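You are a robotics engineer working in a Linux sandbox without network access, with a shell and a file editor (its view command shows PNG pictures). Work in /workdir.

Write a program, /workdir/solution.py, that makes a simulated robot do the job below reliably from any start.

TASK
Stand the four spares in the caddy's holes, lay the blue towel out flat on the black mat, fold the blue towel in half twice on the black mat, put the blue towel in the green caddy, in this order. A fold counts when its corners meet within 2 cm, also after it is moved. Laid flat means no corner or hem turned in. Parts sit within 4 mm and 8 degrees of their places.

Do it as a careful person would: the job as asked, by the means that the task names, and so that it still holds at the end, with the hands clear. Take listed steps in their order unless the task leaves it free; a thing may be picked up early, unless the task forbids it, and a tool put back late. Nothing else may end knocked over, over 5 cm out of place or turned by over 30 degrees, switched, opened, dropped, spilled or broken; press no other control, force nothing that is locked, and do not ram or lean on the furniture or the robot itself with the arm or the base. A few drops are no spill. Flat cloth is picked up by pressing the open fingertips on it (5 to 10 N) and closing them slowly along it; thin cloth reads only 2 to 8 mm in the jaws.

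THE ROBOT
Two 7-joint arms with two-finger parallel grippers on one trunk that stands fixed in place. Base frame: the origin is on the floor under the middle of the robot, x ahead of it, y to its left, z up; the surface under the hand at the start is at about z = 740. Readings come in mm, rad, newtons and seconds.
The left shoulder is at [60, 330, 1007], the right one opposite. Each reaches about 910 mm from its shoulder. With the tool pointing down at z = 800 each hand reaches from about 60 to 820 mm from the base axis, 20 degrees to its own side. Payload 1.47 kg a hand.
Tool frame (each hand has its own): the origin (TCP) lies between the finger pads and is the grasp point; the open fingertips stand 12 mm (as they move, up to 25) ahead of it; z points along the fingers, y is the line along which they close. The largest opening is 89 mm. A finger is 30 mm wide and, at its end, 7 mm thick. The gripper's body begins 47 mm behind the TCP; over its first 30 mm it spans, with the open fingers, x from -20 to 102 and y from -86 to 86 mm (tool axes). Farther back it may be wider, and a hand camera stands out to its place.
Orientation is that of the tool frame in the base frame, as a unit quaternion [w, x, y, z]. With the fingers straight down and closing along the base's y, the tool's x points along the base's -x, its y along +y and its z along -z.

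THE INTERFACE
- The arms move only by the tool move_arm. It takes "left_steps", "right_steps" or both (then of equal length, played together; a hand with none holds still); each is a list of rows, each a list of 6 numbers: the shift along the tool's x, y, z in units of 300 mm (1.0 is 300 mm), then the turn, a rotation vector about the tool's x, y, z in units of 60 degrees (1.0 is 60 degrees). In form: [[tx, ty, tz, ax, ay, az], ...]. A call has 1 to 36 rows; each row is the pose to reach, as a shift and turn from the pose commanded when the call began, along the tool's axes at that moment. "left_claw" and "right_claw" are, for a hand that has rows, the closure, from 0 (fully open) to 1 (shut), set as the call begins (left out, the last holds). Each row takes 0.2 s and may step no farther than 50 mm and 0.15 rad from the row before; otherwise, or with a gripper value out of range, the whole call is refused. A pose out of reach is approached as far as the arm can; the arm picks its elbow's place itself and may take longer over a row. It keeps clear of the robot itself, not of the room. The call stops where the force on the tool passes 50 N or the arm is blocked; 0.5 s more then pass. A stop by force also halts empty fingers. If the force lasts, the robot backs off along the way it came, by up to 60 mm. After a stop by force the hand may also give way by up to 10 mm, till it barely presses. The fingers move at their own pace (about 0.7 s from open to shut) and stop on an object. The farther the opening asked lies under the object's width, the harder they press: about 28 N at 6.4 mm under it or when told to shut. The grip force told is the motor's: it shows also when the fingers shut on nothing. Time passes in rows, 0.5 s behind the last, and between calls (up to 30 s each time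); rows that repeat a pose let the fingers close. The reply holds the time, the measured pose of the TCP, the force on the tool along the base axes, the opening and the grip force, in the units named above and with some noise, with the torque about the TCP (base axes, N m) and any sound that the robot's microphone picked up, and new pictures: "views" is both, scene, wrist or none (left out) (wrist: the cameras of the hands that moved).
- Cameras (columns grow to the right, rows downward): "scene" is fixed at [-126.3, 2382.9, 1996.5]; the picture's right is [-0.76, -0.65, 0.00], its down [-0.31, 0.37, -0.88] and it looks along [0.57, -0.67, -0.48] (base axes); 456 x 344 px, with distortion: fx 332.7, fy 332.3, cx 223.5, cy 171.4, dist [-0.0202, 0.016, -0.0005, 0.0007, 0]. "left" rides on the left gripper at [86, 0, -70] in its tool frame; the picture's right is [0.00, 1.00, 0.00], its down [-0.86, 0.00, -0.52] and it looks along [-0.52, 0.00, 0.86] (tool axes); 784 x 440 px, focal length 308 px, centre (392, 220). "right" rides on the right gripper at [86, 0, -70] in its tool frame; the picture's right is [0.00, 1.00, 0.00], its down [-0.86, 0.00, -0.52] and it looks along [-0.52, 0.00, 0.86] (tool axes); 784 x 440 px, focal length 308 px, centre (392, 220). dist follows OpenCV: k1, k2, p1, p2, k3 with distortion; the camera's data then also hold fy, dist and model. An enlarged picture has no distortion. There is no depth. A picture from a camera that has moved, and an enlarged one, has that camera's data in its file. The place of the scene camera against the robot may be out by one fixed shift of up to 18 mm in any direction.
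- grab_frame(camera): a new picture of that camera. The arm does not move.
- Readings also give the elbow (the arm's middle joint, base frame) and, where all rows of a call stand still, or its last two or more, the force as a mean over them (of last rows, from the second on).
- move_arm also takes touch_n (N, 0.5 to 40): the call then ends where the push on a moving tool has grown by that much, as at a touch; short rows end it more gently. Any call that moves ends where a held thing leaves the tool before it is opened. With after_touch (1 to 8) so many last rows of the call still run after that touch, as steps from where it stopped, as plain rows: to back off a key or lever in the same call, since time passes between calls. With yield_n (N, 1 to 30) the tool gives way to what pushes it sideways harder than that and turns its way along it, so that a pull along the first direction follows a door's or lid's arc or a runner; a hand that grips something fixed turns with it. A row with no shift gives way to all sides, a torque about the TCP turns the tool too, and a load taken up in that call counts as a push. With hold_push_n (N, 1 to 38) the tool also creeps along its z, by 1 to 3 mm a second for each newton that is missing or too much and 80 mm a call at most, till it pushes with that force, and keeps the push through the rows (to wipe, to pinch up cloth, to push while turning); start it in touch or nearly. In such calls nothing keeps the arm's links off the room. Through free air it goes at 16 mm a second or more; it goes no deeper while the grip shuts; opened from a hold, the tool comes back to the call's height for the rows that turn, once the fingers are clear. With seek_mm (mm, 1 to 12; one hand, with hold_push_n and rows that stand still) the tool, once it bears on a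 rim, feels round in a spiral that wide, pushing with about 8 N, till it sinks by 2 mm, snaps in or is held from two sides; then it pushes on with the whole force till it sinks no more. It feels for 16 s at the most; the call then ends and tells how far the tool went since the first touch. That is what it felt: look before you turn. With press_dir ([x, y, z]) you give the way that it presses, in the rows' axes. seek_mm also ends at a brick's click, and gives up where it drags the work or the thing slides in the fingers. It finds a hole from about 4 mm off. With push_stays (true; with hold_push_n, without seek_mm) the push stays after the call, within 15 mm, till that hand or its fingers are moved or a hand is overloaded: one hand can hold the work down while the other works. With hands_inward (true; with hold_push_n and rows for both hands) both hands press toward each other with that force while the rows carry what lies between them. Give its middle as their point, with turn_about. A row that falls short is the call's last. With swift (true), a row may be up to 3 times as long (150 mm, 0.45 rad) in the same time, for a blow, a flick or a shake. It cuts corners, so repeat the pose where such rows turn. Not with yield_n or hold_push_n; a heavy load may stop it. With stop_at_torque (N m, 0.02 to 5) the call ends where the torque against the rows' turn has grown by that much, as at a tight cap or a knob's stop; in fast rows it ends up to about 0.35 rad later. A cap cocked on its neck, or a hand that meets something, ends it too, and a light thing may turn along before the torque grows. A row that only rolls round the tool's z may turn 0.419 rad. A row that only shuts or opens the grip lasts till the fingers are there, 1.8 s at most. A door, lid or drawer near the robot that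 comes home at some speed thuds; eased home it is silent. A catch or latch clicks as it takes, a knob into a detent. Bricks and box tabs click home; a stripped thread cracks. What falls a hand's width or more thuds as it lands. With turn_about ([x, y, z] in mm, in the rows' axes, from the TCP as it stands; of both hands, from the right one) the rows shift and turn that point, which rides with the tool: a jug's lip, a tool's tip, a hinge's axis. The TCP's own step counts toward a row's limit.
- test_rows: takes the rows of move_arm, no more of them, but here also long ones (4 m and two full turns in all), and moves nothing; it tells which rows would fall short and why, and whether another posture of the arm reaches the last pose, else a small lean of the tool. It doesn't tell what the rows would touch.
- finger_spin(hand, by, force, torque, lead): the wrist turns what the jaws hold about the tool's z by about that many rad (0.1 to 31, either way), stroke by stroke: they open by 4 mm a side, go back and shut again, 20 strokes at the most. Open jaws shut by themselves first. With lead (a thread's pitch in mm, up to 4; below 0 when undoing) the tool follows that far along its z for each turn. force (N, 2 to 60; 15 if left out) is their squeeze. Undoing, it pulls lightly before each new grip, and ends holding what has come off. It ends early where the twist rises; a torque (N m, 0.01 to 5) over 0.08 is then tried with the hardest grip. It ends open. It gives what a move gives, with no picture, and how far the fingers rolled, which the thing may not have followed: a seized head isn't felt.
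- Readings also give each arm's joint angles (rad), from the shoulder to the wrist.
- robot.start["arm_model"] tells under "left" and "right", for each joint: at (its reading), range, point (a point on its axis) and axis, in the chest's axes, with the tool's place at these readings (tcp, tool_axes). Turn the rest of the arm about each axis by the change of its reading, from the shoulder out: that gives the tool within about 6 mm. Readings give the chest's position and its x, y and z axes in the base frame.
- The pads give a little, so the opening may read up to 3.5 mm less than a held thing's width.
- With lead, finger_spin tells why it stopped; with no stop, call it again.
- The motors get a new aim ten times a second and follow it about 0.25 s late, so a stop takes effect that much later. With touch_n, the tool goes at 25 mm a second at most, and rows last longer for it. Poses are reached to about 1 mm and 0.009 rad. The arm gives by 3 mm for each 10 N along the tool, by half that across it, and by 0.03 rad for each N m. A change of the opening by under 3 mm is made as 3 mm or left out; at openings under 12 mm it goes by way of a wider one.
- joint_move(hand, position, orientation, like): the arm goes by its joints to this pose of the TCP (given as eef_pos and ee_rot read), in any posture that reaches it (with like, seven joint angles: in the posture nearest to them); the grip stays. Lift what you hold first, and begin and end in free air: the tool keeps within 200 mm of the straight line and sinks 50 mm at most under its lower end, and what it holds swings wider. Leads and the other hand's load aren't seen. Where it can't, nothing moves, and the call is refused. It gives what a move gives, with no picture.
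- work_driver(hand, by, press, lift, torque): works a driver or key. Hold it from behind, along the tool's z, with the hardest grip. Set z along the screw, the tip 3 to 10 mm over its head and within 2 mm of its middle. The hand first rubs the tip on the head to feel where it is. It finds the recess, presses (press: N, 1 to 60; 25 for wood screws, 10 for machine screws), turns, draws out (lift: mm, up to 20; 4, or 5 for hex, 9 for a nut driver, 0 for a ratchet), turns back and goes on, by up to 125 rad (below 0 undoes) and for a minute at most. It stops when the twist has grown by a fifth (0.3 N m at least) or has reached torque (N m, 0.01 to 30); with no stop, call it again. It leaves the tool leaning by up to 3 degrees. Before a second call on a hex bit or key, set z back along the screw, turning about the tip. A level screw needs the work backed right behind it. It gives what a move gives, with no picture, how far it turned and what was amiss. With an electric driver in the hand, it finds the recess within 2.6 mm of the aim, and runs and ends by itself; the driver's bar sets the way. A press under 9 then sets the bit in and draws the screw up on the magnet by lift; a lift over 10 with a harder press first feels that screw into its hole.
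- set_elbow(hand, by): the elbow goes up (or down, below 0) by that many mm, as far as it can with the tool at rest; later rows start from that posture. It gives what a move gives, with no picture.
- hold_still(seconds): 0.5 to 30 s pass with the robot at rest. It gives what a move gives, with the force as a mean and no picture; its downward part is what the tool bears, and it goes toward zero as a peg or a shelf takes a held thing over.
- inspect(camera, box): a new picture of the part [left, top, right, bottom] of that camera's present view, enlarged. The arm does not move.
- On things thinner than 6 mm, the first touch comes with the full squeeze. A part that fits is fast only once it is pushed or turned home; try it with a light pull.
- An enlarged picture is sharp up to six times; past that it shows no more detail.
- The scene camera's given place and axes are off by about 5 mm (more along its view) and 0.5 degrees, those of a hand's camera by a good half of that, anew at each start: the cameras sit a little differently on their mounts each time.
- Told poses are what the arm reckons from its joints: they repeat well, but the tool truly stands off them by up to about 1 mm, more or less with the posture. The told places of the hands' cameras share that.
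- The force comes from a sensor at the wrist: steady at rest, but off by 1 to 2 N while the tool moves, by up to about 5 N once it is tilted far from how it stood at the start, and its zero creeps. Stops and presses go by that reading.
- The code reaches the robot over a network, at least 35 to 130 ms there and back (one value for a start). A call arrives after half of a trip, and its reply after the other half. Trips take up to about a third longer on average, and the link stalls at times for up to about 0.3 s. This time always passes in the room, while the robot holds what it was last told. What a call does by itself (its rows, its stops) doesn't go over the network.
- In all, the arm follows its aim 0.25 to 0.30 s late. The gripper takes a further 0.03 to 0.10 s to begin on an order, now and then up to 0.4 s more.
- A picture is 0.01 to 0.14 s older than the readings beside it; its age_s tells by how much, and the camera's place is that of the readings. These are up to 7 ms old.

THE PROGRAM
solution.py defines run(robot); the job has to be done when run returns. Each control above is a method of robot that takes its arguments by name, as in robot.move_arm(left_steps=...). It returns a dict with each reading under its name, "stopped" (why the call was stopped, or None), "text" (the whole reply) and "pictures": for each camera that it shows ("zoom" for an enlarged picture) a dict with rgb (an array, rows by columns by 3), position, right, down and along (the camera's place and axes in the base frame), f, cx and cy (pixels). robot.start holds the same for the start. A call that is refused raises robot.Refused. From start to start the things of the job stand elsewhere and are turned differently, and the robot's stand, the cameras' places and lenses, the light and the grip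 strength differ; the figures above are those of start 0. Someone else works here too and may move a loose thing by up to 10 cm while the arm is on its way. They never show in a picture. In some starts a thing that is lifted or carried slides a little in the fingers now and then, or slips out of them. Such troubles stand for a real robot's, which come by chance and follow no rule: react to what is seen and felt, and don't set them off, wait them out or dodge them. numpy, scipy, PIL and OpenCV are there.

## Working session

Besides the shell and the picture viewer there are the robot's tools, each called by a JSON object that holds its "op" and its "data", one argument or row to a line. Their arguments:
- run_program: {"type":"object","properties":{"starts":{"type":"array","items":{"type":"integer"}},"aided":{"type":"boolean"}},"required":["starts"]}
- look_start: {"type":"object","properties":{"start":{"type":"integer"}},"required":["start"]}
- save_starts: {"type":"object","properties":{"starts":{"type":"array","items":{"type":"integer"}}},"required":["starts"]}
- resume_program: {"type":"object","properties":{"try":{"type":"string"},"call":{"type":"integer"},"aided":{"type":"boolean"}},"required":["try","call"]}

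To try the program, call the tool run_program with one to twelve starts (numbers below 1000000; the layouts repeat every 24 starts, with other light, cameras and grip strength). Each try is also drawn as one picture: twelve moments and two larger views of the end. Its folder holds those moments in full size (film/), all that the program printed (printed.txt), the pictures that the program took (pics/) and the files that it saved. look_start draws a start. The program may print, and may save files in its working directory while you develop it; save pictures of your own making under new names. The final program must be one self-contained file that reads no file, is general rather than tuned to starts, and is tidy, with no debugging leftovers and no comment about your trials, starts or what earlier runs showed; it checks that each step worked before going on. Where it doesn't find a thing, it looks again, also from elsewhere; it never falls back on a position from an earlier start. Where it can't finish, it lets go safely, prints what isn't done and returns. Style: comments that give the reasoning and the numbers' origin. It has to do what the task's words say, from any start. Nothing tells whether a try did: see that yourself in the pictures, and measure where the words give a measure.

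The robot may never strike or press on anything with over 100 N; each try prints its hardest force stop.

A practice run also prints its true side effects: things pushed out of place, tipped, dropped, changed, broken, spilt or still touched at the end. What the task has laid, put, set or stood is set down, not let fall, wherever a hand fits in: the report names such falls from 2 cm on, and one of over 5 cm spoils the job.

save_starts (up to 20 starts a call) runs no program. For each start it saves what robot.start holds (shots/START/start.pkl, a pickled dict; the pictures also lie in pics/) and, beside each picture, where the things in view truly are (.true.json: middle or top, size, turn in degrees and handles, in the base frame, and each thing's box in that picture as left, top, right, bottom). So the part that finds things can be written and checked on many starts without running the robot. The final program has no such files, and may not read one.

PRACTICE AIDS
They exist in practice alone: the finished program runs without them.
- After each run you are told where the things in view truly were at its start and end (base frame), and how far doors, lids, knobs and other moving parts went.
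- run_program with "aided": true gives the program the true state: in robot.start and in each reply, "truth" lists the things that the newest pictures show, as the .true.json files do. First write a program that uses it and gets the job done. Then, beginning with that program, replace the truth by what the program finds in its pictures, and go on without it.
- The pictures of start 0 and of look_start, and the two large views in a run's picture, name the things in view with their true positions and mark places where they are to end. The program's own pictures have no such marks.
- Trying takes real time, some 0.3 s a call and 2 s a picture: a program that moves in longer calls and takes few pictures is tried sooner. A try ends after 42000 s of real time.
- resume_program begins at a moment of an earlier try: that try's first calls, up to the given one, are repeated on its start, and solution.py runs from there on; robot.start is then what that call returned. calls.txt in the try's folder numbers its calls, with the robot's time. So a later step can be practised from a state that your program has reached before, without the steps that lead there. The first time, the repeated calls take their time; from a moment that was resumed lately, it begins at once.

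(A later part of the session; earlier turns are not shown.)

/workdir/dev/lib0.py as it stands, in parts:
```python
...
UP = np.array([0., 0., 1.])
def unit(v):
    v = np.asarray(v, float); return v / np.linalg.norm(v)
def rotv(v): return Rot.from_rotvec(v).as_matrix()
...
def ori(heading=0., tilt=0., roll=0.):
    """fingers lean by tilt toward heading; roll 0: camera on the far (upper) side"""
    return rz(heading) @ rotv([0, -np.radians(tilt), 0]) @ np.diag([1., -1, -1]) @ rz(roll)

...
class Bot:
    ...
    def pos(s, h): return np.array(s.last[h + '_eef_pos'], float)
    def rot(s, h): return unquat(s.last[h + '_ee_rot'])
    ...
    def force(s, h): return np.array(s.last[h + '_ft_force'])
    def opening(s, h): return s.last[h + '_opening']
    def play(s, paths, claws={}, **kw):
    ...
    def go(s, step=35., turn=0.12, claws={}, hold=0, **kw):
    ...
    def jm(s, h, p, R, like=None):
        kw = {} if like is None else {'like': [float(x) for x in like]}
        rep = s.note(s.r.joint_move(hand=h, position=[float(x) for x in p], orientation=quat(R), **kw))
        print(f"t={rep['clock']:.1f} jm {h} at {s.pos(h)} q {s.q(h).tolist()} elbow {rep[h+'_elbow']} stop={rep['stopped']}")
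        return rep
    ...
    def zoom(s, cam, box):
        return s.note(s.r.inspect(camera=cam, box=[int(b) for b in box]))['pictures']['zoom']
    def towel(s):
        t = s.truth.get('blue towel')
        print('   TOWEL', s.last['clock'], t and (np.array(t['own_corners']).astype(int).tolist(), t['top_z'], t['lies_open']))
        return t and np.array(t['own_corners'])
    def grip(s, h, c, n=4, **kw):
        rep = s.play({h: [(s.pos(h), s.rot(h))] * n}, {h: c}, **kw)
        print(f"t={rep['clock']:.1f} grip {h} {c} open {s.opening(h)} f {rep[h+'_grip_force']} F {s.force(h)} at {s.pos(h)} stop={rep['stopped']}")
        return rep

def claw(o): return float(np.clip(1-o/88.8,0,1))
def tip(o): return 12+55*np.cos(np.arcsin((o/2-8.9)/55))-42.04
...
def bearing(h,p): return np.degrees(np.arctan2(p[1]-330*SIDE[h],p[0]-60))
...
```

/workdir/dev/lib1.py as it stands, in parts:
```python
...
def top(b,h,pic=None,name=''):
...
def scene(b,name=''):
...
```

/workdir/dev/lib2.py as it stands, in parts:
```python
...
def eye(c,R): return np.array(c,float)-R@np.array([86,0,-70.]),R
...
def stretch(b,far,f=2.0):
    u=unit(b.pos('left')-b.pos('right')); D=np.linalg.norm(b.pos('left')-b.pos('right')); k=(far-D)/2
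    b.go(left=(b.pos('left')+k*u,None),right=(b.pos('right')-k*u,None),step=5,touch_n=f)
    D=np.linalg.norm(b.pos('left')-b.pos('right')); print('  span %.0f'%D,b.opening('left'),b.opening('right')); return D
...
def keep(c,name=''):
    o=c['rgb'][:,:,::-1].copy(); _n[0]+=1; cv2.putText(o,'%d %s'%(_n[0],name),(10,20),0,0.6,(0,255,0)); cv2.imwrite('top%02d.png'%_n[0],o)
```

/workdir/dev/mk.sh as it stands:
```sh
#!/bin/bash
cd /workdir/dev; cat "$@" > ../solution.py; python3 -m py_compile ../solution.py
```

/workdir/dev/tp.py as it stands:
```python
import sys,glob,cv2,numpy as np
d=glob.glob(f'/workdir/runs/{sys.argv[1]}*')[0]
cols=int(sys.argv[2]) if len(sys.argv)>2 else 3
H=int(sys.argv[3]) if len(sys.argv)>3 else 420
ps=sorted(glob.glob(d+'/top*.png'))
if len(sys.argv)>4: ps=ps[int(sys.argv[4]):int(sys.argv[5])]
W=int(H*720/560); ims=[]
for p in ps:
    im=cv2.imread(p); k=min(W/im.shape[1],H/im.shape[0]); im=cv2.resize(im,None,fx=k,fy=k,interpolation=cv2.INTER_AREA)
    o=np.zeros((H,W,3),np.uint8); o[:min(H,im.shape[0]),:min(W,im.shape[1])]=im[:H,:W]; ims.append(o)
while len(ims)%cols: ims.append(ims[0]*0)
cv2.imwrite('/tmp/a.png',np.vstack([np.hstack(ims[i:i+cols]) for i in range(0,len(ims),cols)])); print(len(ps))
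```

View /tmp/a.png

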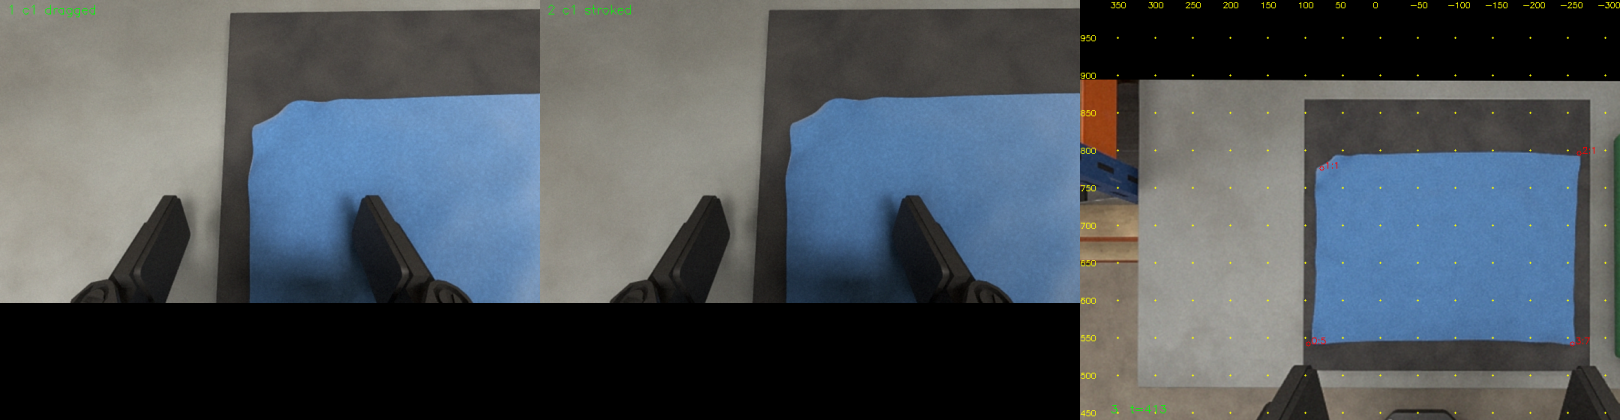

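```bash
cd /workdir/dev; cat >> lib2.py <<'E'
def at(xy,R,o=0,z=743):
    """TCP place that puts the fingertips' lowest edge at height z over xy"""
    t=tip(o); e=R@np.array([-15*np.sign(R[2,0]) if abs(R[2,0])>0.05 else 0,0,t])
    return np.array([xy[0],xy[1],z],float)-e
def look(b,h,xy,name):
    c=b.go(**{h:eye([xy[0]-50,xy[1],880],ori(bearing(h,xy),45))},claws={h:0},views='wrist')['pictures'][h]; keep(c,name); b.towel()
E
cat > e19.py <<'E'
def run(robot):
    b=Bot(robot); t0=time.time()
    b.jm('left',(520,200,1050),ori(0,31),[0.3,-0.2,0,2.2,-0.3,0.5,0.6])
    R=ori(-20,22); u=unit([1,1,0]); a=at([781,68],R)
    b.go(left=[(a+[0,0,50],R),(a+[0,0,8],R)],claws={'left':1})
    b.go(left=(a-[0,0,6],R),step=5,touch_n=2)
    p=b.pos('left')
    b.go(left=(p-u*28,R),step=4,hold_push_n=2,press_dir=list(map(float,R.T@-UP))); print(b.pos('left'),b.force('left'))
    b.go(left=(b.pos('left')+[0,0,50],R)); look(b,'left',(776,78),'c1 dragged')
    a=at([740,30],R,z=746.5); e=at([810,100],R,z=746.5)
    b.go(left=(a+[0,0,40],R),claws={'left':1}); b.go(left=(a,R),hold=1); b.go(left=[(e,R),(e+[0,0,50],R)],step=12); look(b,'left',(776,78),'c1 stroked')
    r=b.go(left=((520,230,1050),ori(0,31)),right=((550,-80,1070),ori(0,31)),views='wrist')
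    top(b,'right',r['pictures']['right'])
    print('real',time.time()-t0)
E
./mk.sh lib0.py lib1.py lib2.py e19.py
```

```text
(no output)
```

{"op": "resume_program", "data": {
  "try": "024_start0",
  "call": 192,
  "aided": true
}}

```text
start 0: the program ran to its end; ended at 438 s after 11 calls; force stops 0; side effects: none; picture: runs/025_start0/film.png
truly, at the start (base frame, mm): grease pot middle [671.0, -43.0, 770.0], turned -97.0 degrees; oil phial middle [623.0, -106.0, 785.0], turned -69.0 degrees; plug carton middle [727.0, -104.0, 780.0], turned -80.0 degrees; tube spanner middle [583.0, -192.0, 778.0], turned -89.0 degrees; blue towel middle [727.0, 218.0, 759.0], its own corners [[699.0, 221.0, 741.0], [672.0, 152.0, 765.0], [665.0, 182.0, 772.0], [830.0, 277.0, 741.0]], 23% lying open; black mat top [690.0, -85.0, 743.0], turned -90.0 degrees; green caddy top [648.0, -405.0, 744.0], turned -90.0 degrees; green caddy middle [675.0, -405.0, 757.0], turned -90.0 degrees
truly, at the end (base frame, mm): grease pot middle [793.0, -340.0, 771.0], turned -102.0 degrees; oil phial middle [793.0, -391.0, 786.0], turned -77.0 degrees; plug carton middle [794.0, -434.0, 781.0], turned -90.0 degrees; tube spanner middle [794.0, -473.0, 779.0], turned -108.0 degrees; blue towel middle [683.0, -72.0, 744.0], its own corners [[562.0, 109.0, 747.0], [791.0, 86.0, 744.0], [802.0, -255.0, 745.0], [548.0, -245.0, 751.0]], 99% lying open; black mat top [690.0, -85.0, 743.0], turned -90.0 degrees; green caddy top [647.0, -406.0, 744.0], turned -90.0 degrees
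t=414.9 jm left at [ 520.4  199.4 1049.8] q [0.384, -0.351, -0.052, 2.351, -0.314, 0.648, 0.538] elbow [13.0, 351.9, 1300.0] stop=None
t=420.3 left at [785.5  66.2 772.9] err [-0.  -0.1  7.8] 0.3deg open 0.0 F [0.1 0.  0.6] q [0.31, 1.07, 0.06, 1.1, -0.08, 0.59, 0.04] stop=stopped in row 4 (left hand): the force on the tool changed by as much as was asked; the c
[765.6  46.7 772.5] [2.  0.7 2.3]
   TOWEL 426.3 ([[542, 96, 748], [770, 70, 744], [796, -265, 744], [542, -256, 750]], 757.0, 0.97)
   TOWEL 434.7 ([[562, 109, 747], [791, 86, 744], [802, -255, 745], [548, -245, 751]], 753.0, 0.99)
   TOWEL 438.2 ([[562, 109, 747], [791, 86, 744], [802, -255, 745], [548, -245, 751]], 753.0, 0.99)
  outline [[791, 99], [561, 103], [546, -249], [800, -255], [816, 61]] side 299
real 33.778053998947144
```

```bash
cd /workdir/dev; tail -3 ../runs/024_start0/calls.txt; python3 tp.py 025 3 420
```

```text
190 406.6 s move_arm
191 409.2 s move_arm
192 412.8 s move_arm
3
```

View /tmp/a.png

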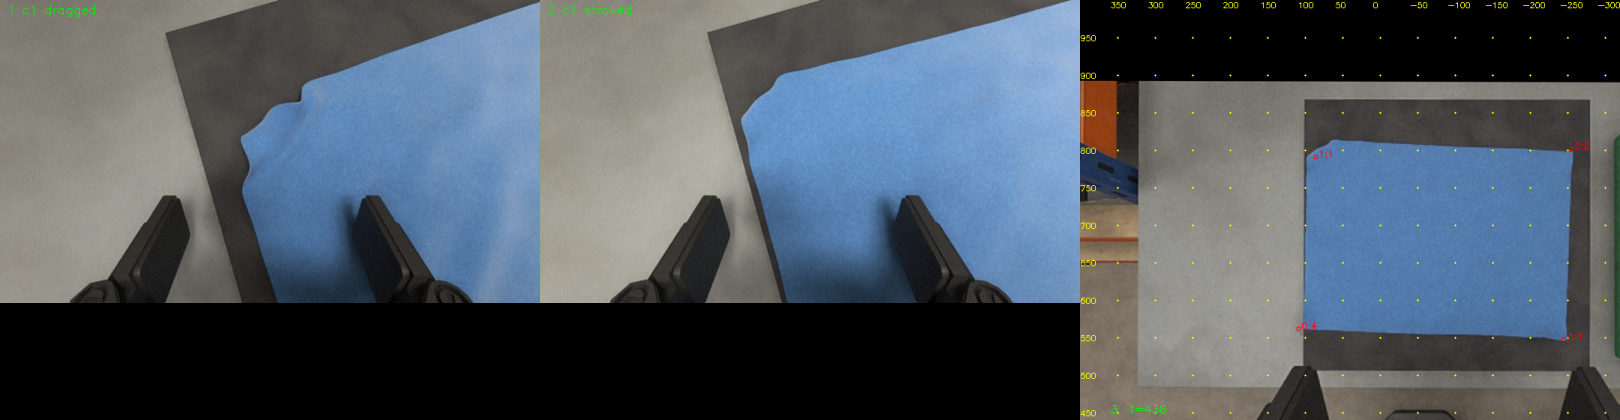

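```bash
cd /workdir/dev; cat >> lib2.py <<'E'
def pinchN(b,spots,o=44,push=9,zt=743):
    P={h:at(xy,R,o,zt) for h,(xy,R) in spots.items()}
    b.go(**{h:[(P[h]+[0,0,60],spots[h][1]),(P[h]+[0,0,8],spots[h][1])] for h in spots},claws={h:claw(o) for h in spots})
    for oo in (o,0):
        r=b.play({h:[(b.pos(h),b.rot(h))]*2 for h in spots},{h:claw(oo) for h in spots},hold_push_n=push,views='wrist' if oo==0 else 'none')
        print('  t=%.1f'%r['clock'],[(h,b.opening(h),b.pos(h).round(1).tolist(),b.force(h).tolist()) for h in spots],r['stopped'])
    return r
E
cat > e20.py <<'E'
def run(robot):
    b=Bot(robot); t0=time.time()
    b.jm('left',(520,200,1050),ori(0,31),[0.3,-0.2,0,2.2,-0.3,0.5,0.6])
    RL,RR=ori(0,0,90),ori(0,0,-90)
    b.go(left=((640,100,900),RL),right=((640,-237,900),RR))
    r=pinchN(b,{'left':((668,64),RL),'right':((669,-238),RR)}); keep(r['pictures']['left'],'L'); 
    r=b.go(left=((700,62,925),ori(0,10,90)),right=((700,-236,925),ori(0,10,-90)),hold=2,views='wrist'); keep(r['pictures']['left'],'up'); print(b.opening('left'),b.opening('right'))
    scene(b,'up')
    D=stretch(b,315,1.5)
    yl,yr=b.pos('left')[1]-2,b.pos('right')[1]+2
    path=[(760,910,20),(720,872,20),(650,835,22),(590,782,25)]
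    b.go(left=[((x,yl,z),ori(0,t,90)) for x,z,t in path],right=[((x,yr,z),ori(0,t,-90)) for x,z,t in path],step=30)
    b.towel()
    b.play({h:[(b.pos(h),b.rot(h))] for h in ('left','right')},{'left':0.6,'right':0.6})
    r=b.go(left=[(b.pos('left')+[-20,0,60],None),((520,230,1050),ori(0,31))],right=[(b.pos('right')+[-20,0,60],None),((550,-80,1070),ori(0,31))],views='wrist')
    top(b,'right',r['pictures']['right'])
    look(b,'left',(640,90),'left end')
    print('real',time.time()-t0)
E
./mk.sh lib0.py lib1.py lib2.py e20.py
```

```text
(no output)
```

{"op": "resume_program", "data": {
  "try": "024_start0",
  "call": 192,
  "aided": true
}}

```text
start 0: the program ran to its end; ended at 443 s after 12 calls; force stops 0; side effects: none; picture: runs/026_start0/film.png
truly, at the start (base frame, mm): grease pot middle [671.0, -43.0, 770.0], turned -97.0 degrees; oil phial middle [623.0, -106.0, 785.0], turned -69.0 degrees; plug carton middle [727.0, -104.0, 780.0], turned -80.0 degrees; tube spanner middle [583.0, -192.0, 778.0], turned -89.0 degrees; blue towel middle [727.0, 218.0, 759.0], its own corners [[699.0, 221.0, 741.0], [672.0, 152.0, 765.0], [665.0, 182.0, 772.0], [830.0, 277.0, 741.0]], 23% lying open; black mat top [690.0, -85.0, 743.0], turned -90.0 degrees; green caddy top [648.0, -405.0, 744.0], turned -90.0 degrees; green caddy middle [675.0, -405.0, 757.0], turned -90.0 degrees
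truly, at the end (base frame, mm): grease pot middle [793.0, -340.0, 771.0], turned -102.0 degrees; oil phial middle [793.0, -391.0, 786.0], turned -77.0 degrees; plug carton middle [794.0, -434.0, 781.0], turned -90.0 degrees; tube spanner middle [794.0, -473.0, 779.0], turned -108.0 degrees; blue towel middle [656.0, -83.0, 746.0], its own corners [[704.0, 98.0, 749.0], [697.0, 76.0, 747.0], [711.0, -265.0, 750.0], [713.0, -259.0, 744.0]], 50% lying open; black mat top [690.0, -85.0, 743.0], turned -90.0 degrees; green caddy top [647.0, -406.0, 744.0], turned -90.0 degrees
t=414.9 jm left at [ 520.4  199.4 1049.8] q [0.384, -0.351, -0.052, 2.351, -0.314, 0.648, 0.538] elbow [13.0, 351.9, 1300.0] stop=None
  t=421.7 [('left', 43.9, [668.0, 63.9, 768.0], [-0.3, 0.2, 2.1]), ('right', 43.9, [669.1, -238.0, 767.9], [-0.8, -0.2, 1.2])] None
  t=427.5 [('left', 3.2, [668.9, 62.6, 769.0], [-1.1, 0.0, 9.1]), ('right', 2.9, [669.9, -237.3, 768.5], [-3.6, 0.1, 8.9])] None
t=430.3 left at [699.   62.3 917.4] err [-1.   0.3 -7.6] 0.6deg open 2.3 F [ 0.6 -0.2 -0.4] q [0.49, 0.72, -0.11, 1.2, 0.0, 1.07, -1.16] stop=None
t=430.3 right at [ 700.  -236.1  919. ] err [ 0.  -0.1 -6. ] 0.5deg open 2.9 F [ 0.   0.1 -0.6] q [-0.02, 0.52, 0.22, 1.52, -0.17, 0.94, -1.33] stop=None
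2.3 2.9
   TOWEL 430.3 ([[713, 99, 790], [713, 72, 799], [722, -266, 784], [697, -253, 781]], 907.0, 0.15)
t=431.7 left at [699.1  67.9 917.2] err [ 0.1 -2.7 -0.2] 0.2deg open 2.3 F [ 0.6 -1.3 -0.4] q [0.48, 0.71, -0.11, 1.22, 0.0, 1.06, -1.17] stop=stopped in row 2 (left hand): the force on the tool changed by as much as was asked; the c
t=431.7 right at [ 699.7 -242.5  918.9] err [-0.3  1.9 -0.1] 0.0deg open 2.9 F [-0.1  1.1 -0.6] q [-0.03, 0.52, 0.22, 1.53, -0.16, 0.93, -1.34] stop=stopped in row 2 (left hand): the force on the tool changed by as much as was asked; the c
  span 310 2.3 2.9
   TOWEL 435.2 ([[704, 98, 749], [696, 76, 747], [711, -266, 750], [713, -259, 744]], 770.0, 0.49)
   TOWEL 440.4 ([[704, 98, 749], [697, 76, 747], [711, -265, 750], [713, -259, 744]], 759.0, 0.5)
  outline [[702, 95], [590, 89], [598, -2], [583, -237], [587, -262], [711, -268], [722, -37], [718, 56], [705, 72]] side 212
   TOWEL 443.4 ([[704, 98, 749], [697, 76, 747], [711, -265, 750], [713, -259, 744]], 759.0, 0.5)
real 70.50849604606628
```

```bash
cd /workdir/dev; python3 tp.py 026 3 420
```

```text
5
```

View /tmp/a.png

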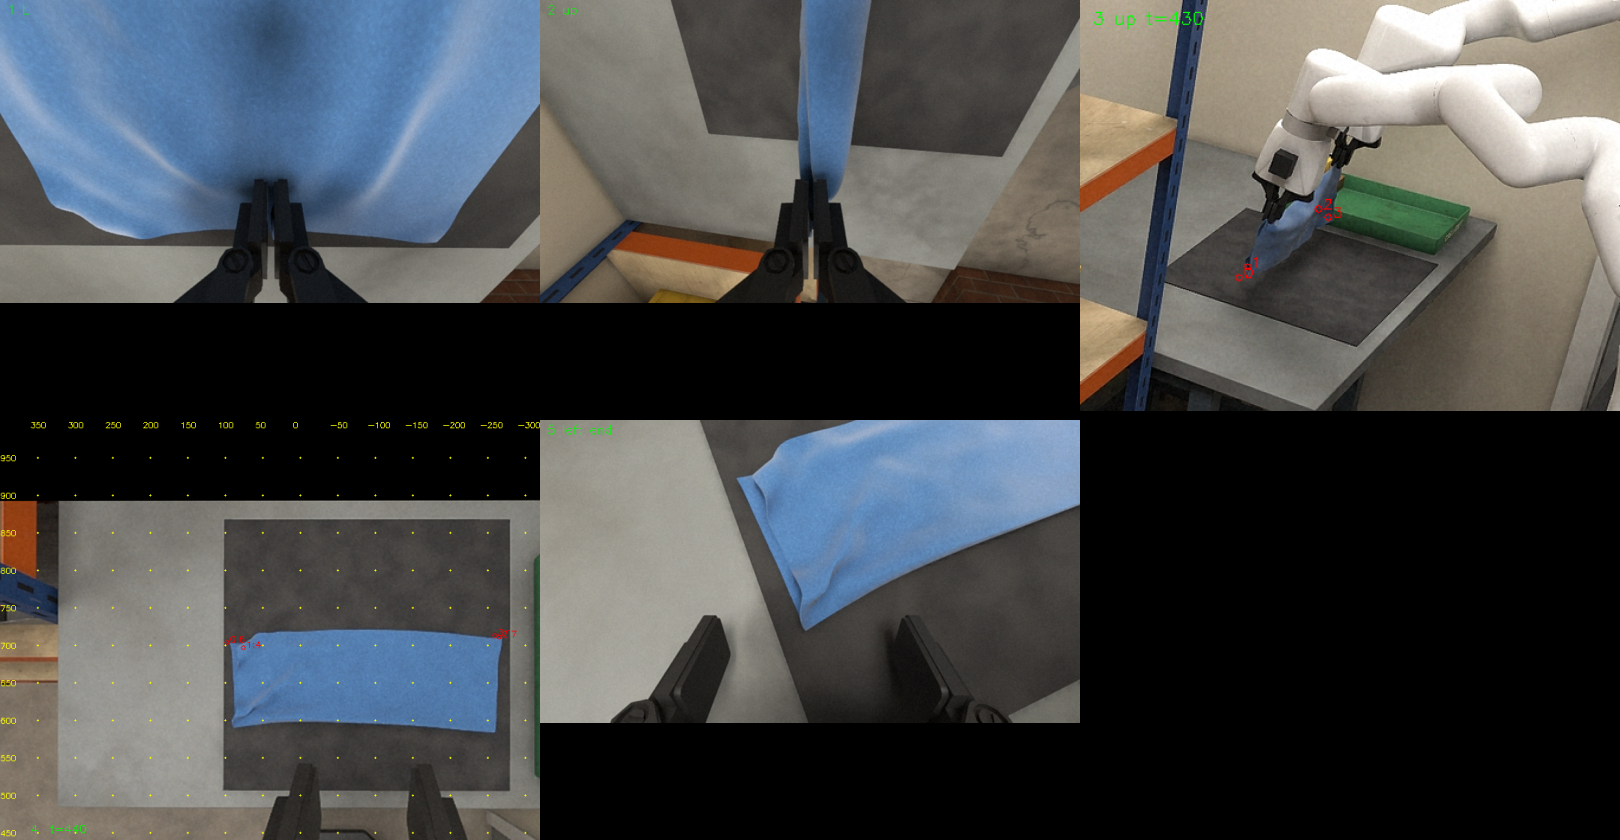

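```bash
cd /workdir/dev; tail -2 ../runs/026_start0/calls.txt; cat > e21.py <<'E'
def run(robot):
    b=Bot(robot); t0=time.time()
    b.go(left=((520,230,1050),ori(0,31)))
    R=ori(0,0)
    r=pinchN(b,{'right':((659,-85),R)},o=52); keep(r['pictures']['right'],'pinched'); 
    r=b.go(right=((659,-85,965),R),hold=2,views='wrist'); keep(r['pictures']['right'],'up'); print(b.opening('right'))
    scene(b,'up')
    b.go(right=((760,-130,965),ori(0,20,-90)),hold=3); scene(b,'turned')
    path=[(730,925,20),(660,865,22),(565,782,25)]
    b.go(right=[((x,-130,z),ori(0,t,-90)) for x,z,t in path],step=30)
    b.towel()
    b.grip('right',0.6,n=1)
    r=b.go(right=[(b.pos('right')+[-20,0,60],None),((550,-80,1070),ori(0,31))],views='wrist')
    top(b,'right',r['pictures']['right'])
    look(b,'right',(690,-130),'left end')
    print('real',time.time()-t0)
E
./mk.sh lib0.py lib1.py lib2.py e21.py
```

```text
203 440.4 s move_arm
204 443.4 s move_arm
```

{"op": "resume_program", "data": {
  "try": "026_start0",
  "call": 204,
  "aided": true
}}

```text
start 0: the program ran to its end; ended at 473 s after 12 calls; force stops 0; side effects: shop towel is still touched; picture: runs/027_start0/film.png
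truly, at the start (base frame, mm): grease pot middle [671.0, -43.0, 770.0], turned -97.0 degrees; oil phial middle [623.0, -106.0, 785.0], turned -69.0 degrees; plug carton middle [727.0, -104.0, 780.0], turned -80.0 degrees; tube spanner middle [583.0, -192.0, 778.0], turned -89.0 degrees; blue towel middle [727.0, 218.0, 759.0], its own corners [[699.0, 221.0, 741.0], [672.0, 152.0, 765.0], [665.0, 182.0, 772.0], [830.0, 277.0, 741.0]], 23% lying open; black mat top [690.0, -85.0, 743.0], turned -90.0 degrees; green caddy top [648.0, -405.0, 744.0], turned -90.0 degrees; green caddy middle [675.0, -405.0, 757.0], turned -90.0 degrees
truly, at the end (base frame, mm): grease pot middle [793.0, -340.0, 771.0], turned -102.0 degrees; oil phial middle [793.0, -391.0, 786.0], turned -77.0 degrees; plug carton middle [794.0, -434.0, 781.0], turned -90.0 degrees; tube spanner middle [794.0, -473.0, 779.0], turned -108.0 degrees; blue towel middle [669.0, -159.0, 755.0], its own corners [[702.0, -149.0, 745.0], [695.0, -101.0, 751.0], [740.0, -69.0, 744.0], [747.0, -236.0, 744.0]], 30% lying open; black mat top [690.0, -85.0, 743.0], turned -90.0 degrees; green caddy top [647.0, -406.0, 744.0], turned -90.0 degrees; green caddy middle [674.0, -405.0, 757.0], turned -90.0 degrees
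  t=449.9 [('right', 52.0, [659.0, -85.2, 766.7], [-1.9, -0.8, 3.8])] None
  t=455.7 [('right', 3.2, [661.5, -84.6, 769.0], [-0.3, -0.4, 9.1])] None
t=457.9 right at [657.3 -86.4 957.7] err [-1.7 -1.4 -7.3] 0.4deg open 2.0 F [-0.2  0.  -0.7] q [0.25, 0.66, 0.22, 1.15, -0.13, 1.35, 0.45] stop=None
2.0
   TOWEL 457.9 ([[627, -27, 748], [689, -71, 786], [714, -96, 770], [648, -165, 744]], 949.0, 0.13)
   TOWEL 462.0 ([[697, -145, 747], [776, -96, 793], [791, -66, 782], [746, -236, 744]], 956.0, 0.14)
   TOWEL 464.8 ([[702, -149, 744], [695, -101, 752], [739, -69, 744], [747, -236, 744]], 793.0, 0.3)
t=466.0 grip right 0.6 open 35.2 f 0.1 F [ 0.3 -0.4 -0.6] at [ 564.  -129.2  782.4] stop=None
   TOWEL 469.8 ([[702, -149, 745], [695, -101, 751], [740, -68, 744], [747, -236, 744]], 789.0, 0.3)
  outline [[746, -275], [754, -255], [748, -227], [753, -208], [737, -161], [737, -72], [564, -69], [567, -170]] side 166
   TOWEL 473.0 ([[702, -149, 745], [695, -101, 751], [740, -69, 744], [747, -236, 744]], 790.0, 0.3)
real 75.68813896179199
```

```bash
cd /workdir/dev; python3 tp.py 027 3 420
```

```text
6
```

View /tmp/a.png

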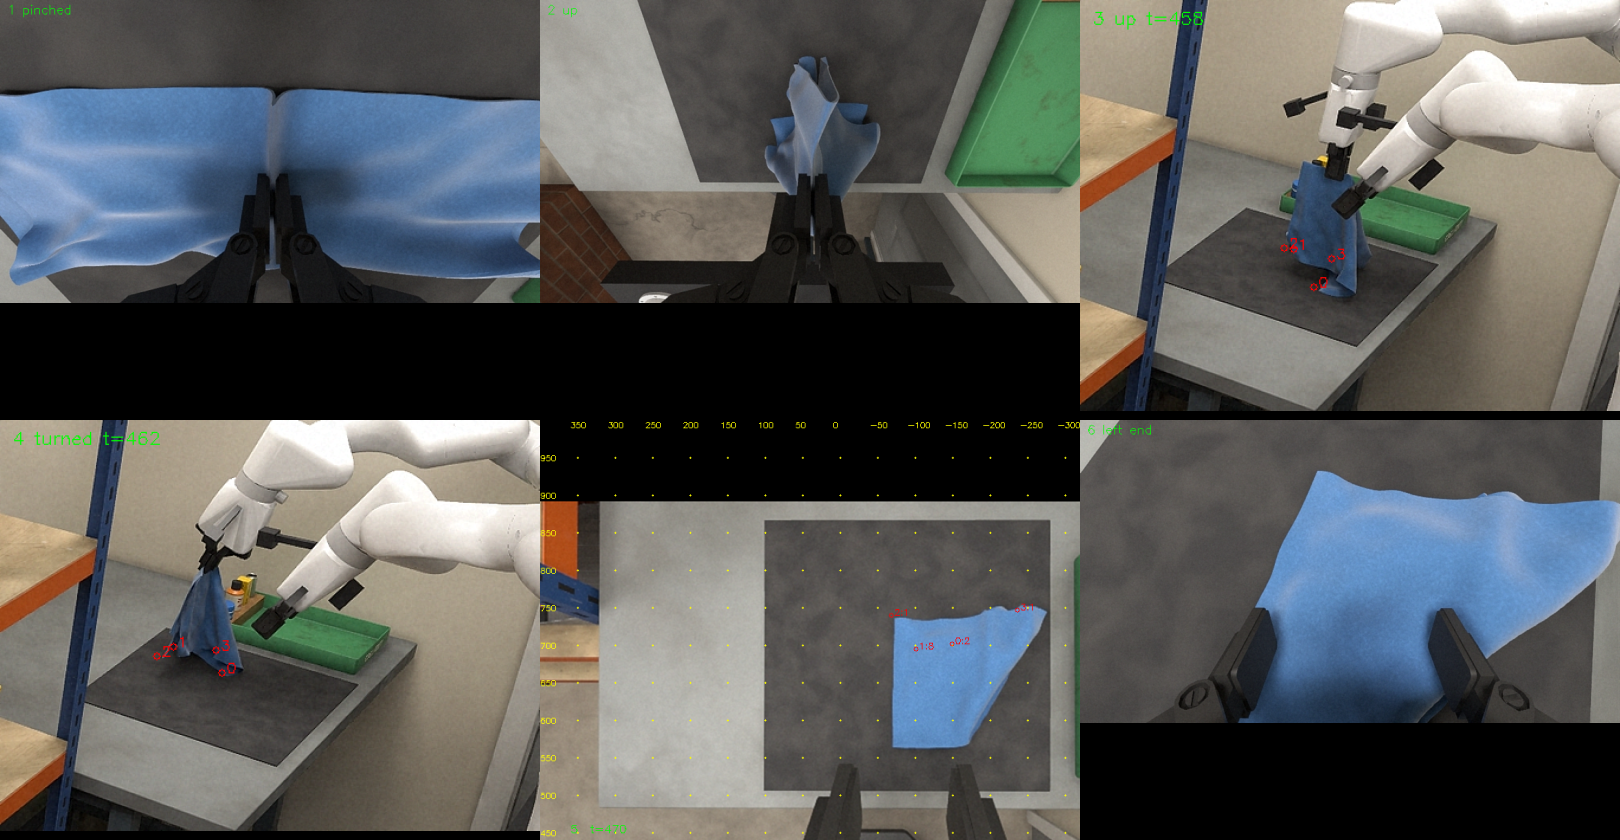

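```bash
cd /workdir/dev; cat > e22.py <<'E'
def run(robot):
    b=Bot(robot); t0=time.time()
    b.go(left=((520,230,1050),ori(0,31)))
    R=ori(0,0)
    r=pinchN(b,{'right':((670,-85),R)},o=86,push=12); keep(r['pictures']['right'],'pinched'); b.towel()
    r=b.go(right=((670,-85,820),R),hold=2,views='wrist'); keep(r['pictures']['right'],'up'); print(b.opening('right')); b.towel()
    r=b.go(right=((670,-85,975),R),hold=2,views='wrist'); keep(r['pictures']['right'],'up'); print(b.opening('right'))
    scene(b,'up')
    print('real',time.time()-t0)
E
./mk.sh lib0.py lib1.py lib2.py e22.py
```

```text
(no output)
```

{"op": "resume_program", "data": {
  "try": "026_start0",
  "call": 204,
  "aided": true
}}

```text
start 0: the program ran to its end; ended at 460 s after 7 calls; force stops 0; side effects: shop towel is still touched; picture: runs/028_start0/film.png
truly, at the start (base frame, mm): grease pot middle [671.0, -43.0, 770.0], turned -97.0 degrees; oil phial middle [623.0, -106.0, 785.0], turned -69.0 degrees; plug carton middle [727.0, -104.0, 780.0], turned -80.0 degrees; tube spanner middle [583.0, -192.0, 778.0], turned -89.0 degrees; blue towel middle [727.0, 218.0, 759.0], its own corners [[699.0, 221.0, 741.0], [672.0, 152.0, 765.0], [665.0, 182.0, 772.0], [830.0, 277.0, 741.0]], 23% lying open; black mat top [690.0, -85.0, 743.0], turned -90.0 degrees; green caddy top [648.0, -405.0, 744.0], turned -90.0 degrees; green caddy middle [675.0, -405.0, 757.0], turned -90.0 degrees
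truly, at the end (base frame, mm): grease pot middle [793.0, -340.0, 771.0], turned -102.0 degrees; blue towel middle [658.0, -85.0, 866.0], its own corners [[697.0, -28.0, 744.0], [690.0, -89.0, 831.0], [720.0, -101.0, 817.0], [668.0, -140.0, 746.0]], 14% lying open; black mat top [690.0, -85.0, 743.0], turned -90.0 degrees; green caddy top [647.0, -406.0, 744.0], turned -90.0 degrees; green caddy middle [674.0, -405.0, 757.0], turned -90.0 degrees
  t=450.8 [('right', 86.5, [669.8, -84.8, 757.3], [-2.1, -0.7, 4.4])] None
  t=456.5 [('right', 3.6, [673.3, -82.1, 769.1], [0.2, 1.5, 11.9])] None
   TOWEL 456.5 ([[704, 98, 749], [706, 39, 746], [736, -211, 748], [710, -258, 744]], 777.0, 0.39)
t=457.9 right at [666.3 -87.8 808.1] err [ -3.7  -2.8 -11.9] 0.5deg open 3.2 F [-0.4  0.  -0.6] q [0.24, 0.82, 0.2, 1.32, -0.17, 1.03, 0.47] stop=None
3.2
   TOWEL 457.9 ([[704, 98, 749], [706, 18, 746], [737, -202, 747], [711, -259, 744]], 811.0, 0.37)
3.2
   TOWEL 459.9 ([[697, -28, 744], [690, -89, 831], [720, -102, 817], [667, -141, 746]], 978.0, 0.14)
real 47.57046151161194
```

```bash
cd /workdir/dev; python3 tp.py 028 2 420
```

```text
4
```

View /tmp/a.png

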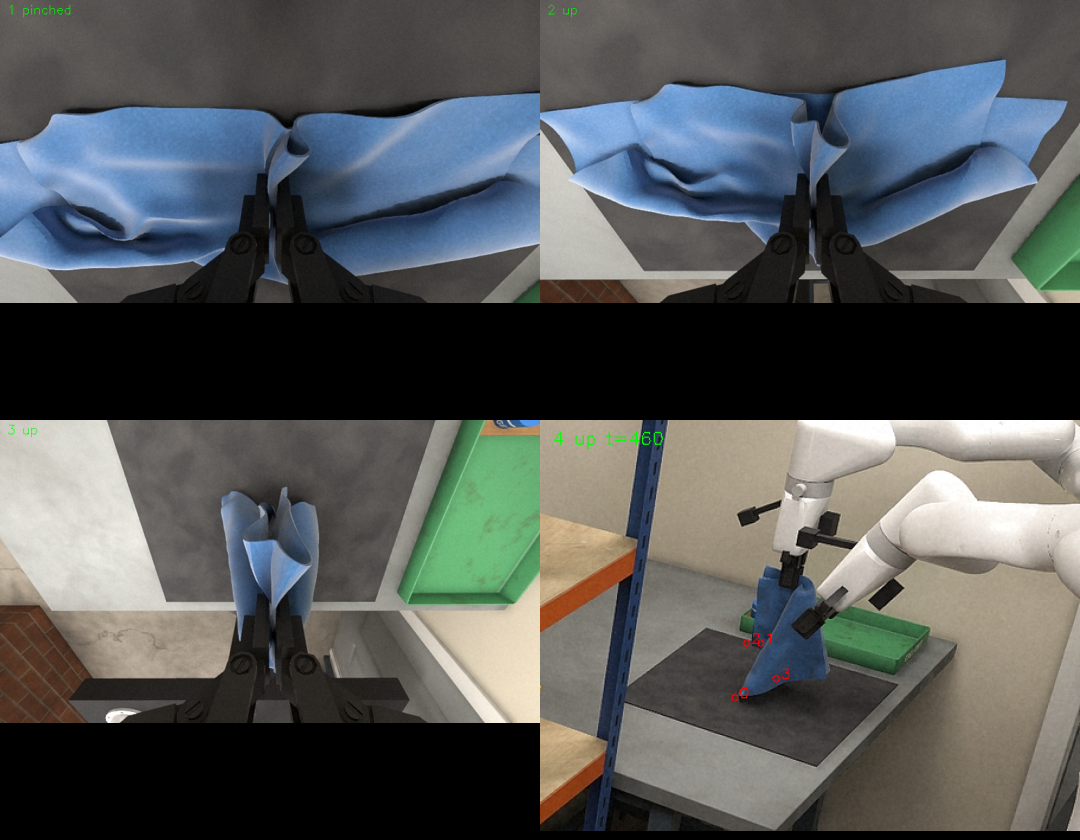

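```bash
cd /workdir/dev; cat >> lib2.py <<'E'
def edge_pinch(b,h,xy,inward,R,depth=38,gap=5,push=6,zt=743,steps=4):
    u=np.array([*inward,0.]); o=depth+gap; inner=np.array([*xy,0.])+u*depth
    p=at(inner-u*o/2,R,o,zt)
    b.go(**{h:[(p+[0,0,60],R),(p+[0,0,7],R)]},claws={h:claw(o)})
    b.go(**{h:(p-[0,0,6],R)},step=5,touch_n=3)
    os=np.r_[np.linspace(o,14,steps)[1:],0]
    for oo in os:
        q=inner-u*max(oo,4)/2; q[2]=b.pos(h)[2]
        r=b.play({h:[(q,R)]},{h:claw(oo)},hold_push_n=push,views='wrist')
        print('  t=%.1f'%r['clock'],b.opening(h),b.pos(h).round(1).tolist(),b.force(h).tolist(),r['stopped']); keep(r['pictures'][h],'o%.0f'%oo)
    return r
E
cat > e23.py <<'E'
def run(robot):
    b=Bot(robot); t0=time.time()
    b.go(left=((520,330,1100),ori(0,31)))
    R=ori(0,0)
    edge_pinch(b,'right',(650,-263),(0,1),R); b.towel()
    r=b.go(right=((650,-215,830),R),hold=2,views='wrist'); keep(r['pictures']['right'],'up'); print(b.opening('right')); b.towel()
    def T(a): return rotv([np.radians(a),0,0])@R
    r=b.go(right=[((650,-150,895),T(0)),((650,-80,910),T(-15))],views='wrist'); keep(r['pictures']['right'],'top'); scene(b,'top')
    r=b.go(right=[((650,0,870),T(-30)),((650,82,782),T(-38))],views='wrist',hold=1); keep(r['pictures']['right'],'down'); b.towel()
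    b.grip('right',0.65,n=1)
    r=b.go(right=[(b.pos('right')+[0,25,50],None),((550,-30,1070),ori(0,31))],views='wrist')
    top(b,'right',r['pictures']['right'])
    print('real',time.time()-t0)
E
./mk.sh lib0.py lib1.py lib2.py e23.py
```

```text
(no output)
```

{"op": "resume_program", "data": {
  "try": "026_start0",
  "call": 204,
  "aided": true
}}

```text
start 0: the program ran to its end; ended at 463 s after 13 calls; force stops 0; side effects: none; picture: runs/029_start0/film.png
truly, at the start (base frame, mm): grease pot middle [671.0, -43.0, 770.0], turned -97.0 degrees; oil phial middle [623.0, -106.0, 785.0], turned -69.0 degrees; plug carton middle [727.0, -104.0, 780.0], turned -80.0 degrees; tube spanner middle [583.0, -192.0, 778.0], turned -89.0 degrees; blue towel middle [727.0, 218.0, 759.0], its own corners [[699.0, 221.0, 741.0], [672.0, 152.0, 765.0], [665.0, 182.0, 772.0], [830.0, 277.0, 741.0]], 23% lying open; black mat top [690.0, -85.0, 743.0], turned -90.0 degrees; green caddy top [648.0, -405.0, 744.0], turned -90.0 degrees; green caddy middle [675.0, -405.0, 757.0], turned -90.0 degrees
truly, at the end (base frame, mm): grease pot middle [793.0, -340.0, 771.0], turned -102.0 degrees; oil phial middle [793.0, -391.0, 786.0], turned -77.0 degrees; blue towel middle [654.0, -30.0, 750.0], its own corners [[704.0, 98.0, 749.0], [697.0, 76.0, 747.0], [716.0, 17.0, 750.0], [607.0, -104.0, 744.0]], 33% lying open; black mat top [690.0, -85.0, 743.0], turned -90.0 degrees; green caddy top [647.0, -406.0, 744.0], turned -90.0 degrees; green caddy middle [674.0, -405.0, 757.0], turned -90.0 degrees
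t=450.5 right at [ 650.2 -247.5  768.2] err [ 0.2 -1.   7.7] 0.4deg open 42.8 F [-0.1 -0.3  0.6] q [0.06, 0.67, 0.09, 1.69, -0.07, 0.78, 0.18] stop=stopped in row 3 (right hand): the force on the tool changed by as much as was asked; the 
  t=451.8 33.5 [649.9, -241.1, 769.1] [-0.9, -1.0, 2.3] None
  t=452.6 24.1 [650.5, -238.7, 769.2] [-1.9, -2.7, 4.8] None
  t=453.9 14.4 [650.5, -230.0, 769.0] [0.1, -0.8, 4.2] None
  t=455.2 4.0 [650.5, -227.9, 768.8] [-1.1, -2.4, 5.9] None
   TOWEL 455.2 ([[704, 98, 749], [697, 76, 747], [698, -259, 749], [712, -259, 744]], 760.0, 0.49)
2.9
   TOWEL 456.6 ([[704, 98, 749], [697, 76, 747], [694, -245, 806], [712, -259, 744]], 816.0, 0.48)
   TOWEL 459.2 ([[704, 98, 749], [697, 76, 747], [707, -104, 894], [607, -102, 745]], 901.0, 0.32)
t=460.4 right at [649.4 -31.4 886.4] err [  -0.6 -113.4  104.4] 13.6deg open 2.9 F [ 0.3 -0.2  0.6] q [0.61, 1.23, -0.02, 0.36, -0.34, 1.78, 0.57] stop=None
   TOWEL 460.4 ([[704, 98, 749], [697, 76, 747], [704, -60, 877], [607, -104, 744]], 877.0, 0.32)
t=462.2 grip right 0.65 open 30.8 f 0.1 F [-0.2  0.1 -0.3] at [648.2 -30.3 884.6] stop=None
t=463.0 right at [647.2 -29.2 885.7] err [  97.2    0.8 -184.3] 39.1deg open 30.8 F [-0.2  0.2 -0.3] q [0.62, 1.19, -0.04, 0.43, -0.32, 1.76, 0.57] stop=None
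   TOWEL 463.0 ([[704, 98, 749], [697, 76, 747], [716, 17, 750], [607, -104, 744]], 778.0, 0.33)
  outline [[700, -151], [711, -137], [720, -72], [718, 27], [702, 91], [588, 90], [593, 15], [580, -57], [579, -119], [636, -142]] side 173
real 50.07731580734253
```

```bash
cd /workdir/dev; python3 tp.py 029 3 400
```

```text
9
```

View /tmp/a.png

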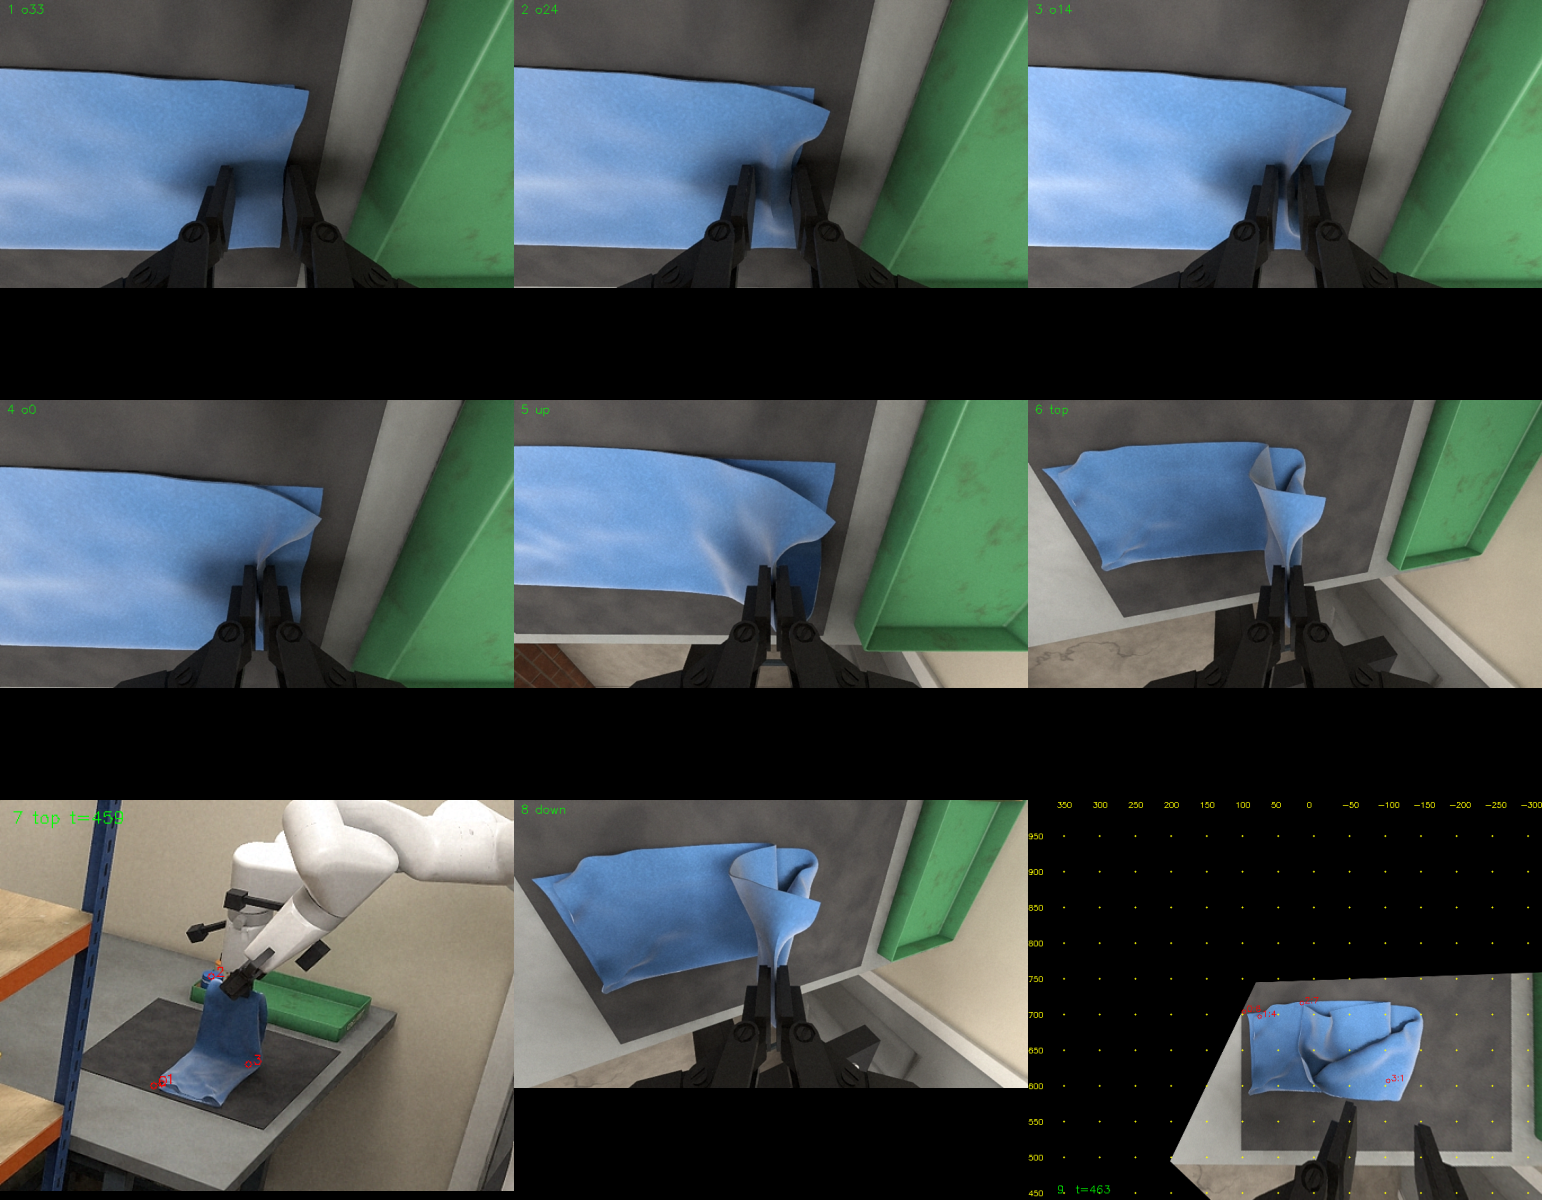

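```bash
cd /workdir/dev; cat >> lib2.py <<'E'
def zoomkeep(b,h,name,box=(292,150,492,330)):
    keep(b.zoom(h,box),name)
def scrape(b,h,xy,inward,R0,sched,gap=6,push=5,zt=743):
    """sched: (opening, how far the outer pad is inside the edge, lean)"""
    u=np.array([*inward,0.]); e=np.array([*xy,zt],float); ax=np.cross(u,UP)
    def pose(o,d,lean):
        R=rotv(ax*np.radians(lean))@R0; y=R[:,1]*np.sign(R[:,1]@u)
        return e+u*d+[0,0,7*np.sin(np.radians(max(lean,0)))]+y*o/2-R[:,2]*tip(o),R
    o,d,lean=sched[0]; p,R=pose(o,d,lean); print(R[:,2])
    b.go(**{h:[(p+[0,0,60],R),(p+[0,0,7],R)]},claws={h:claw(o)})
    b.go(**{h:(p-[0,0,6],R)},step=5,touch_n=3)
    r=b.play({h:[(b.pos(h),R)]*2},hold_push_n=push); print(b.pos(h)-p,b.force(h))
    for o,d,lean in sched[1:]:
        q,R=pose(max(o,4),d,lean)
        r=b.play({h:[(q,R)]},{h:claw(o)},hold_push_n=push)
        print('  t=%.1f'%r['clock'],b.opening(h),b.pos(h)-q,b.force(h).tolist(),r['stopped']); zoomkeep(b,h,'o%.0f'%o); b.towel()
    return r
E
cat > e23.py <<'E'
def run(robot):
    b=Bot(robot); t0=time.time()
    b.go(left=((520,330,1100),ori(0,31)))
    R=ori(0,0)
    scrape(b,'right',(650,-263),(0,1),R,[(48,-8,6),(38,2,7),(28,12,8),(16,24,10),(0,36,10)])
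    r=b.go(right=((650,-215,830),R),hold=2,views='wrist'); keep(r['pictures']['right'],'up'); print(b.opening('right')); b.towel()
    print('real',time.time()-t0)
E
./mk.sh lib0.py lib1.py lib2.py e23.py
```

```text
(no output)
```

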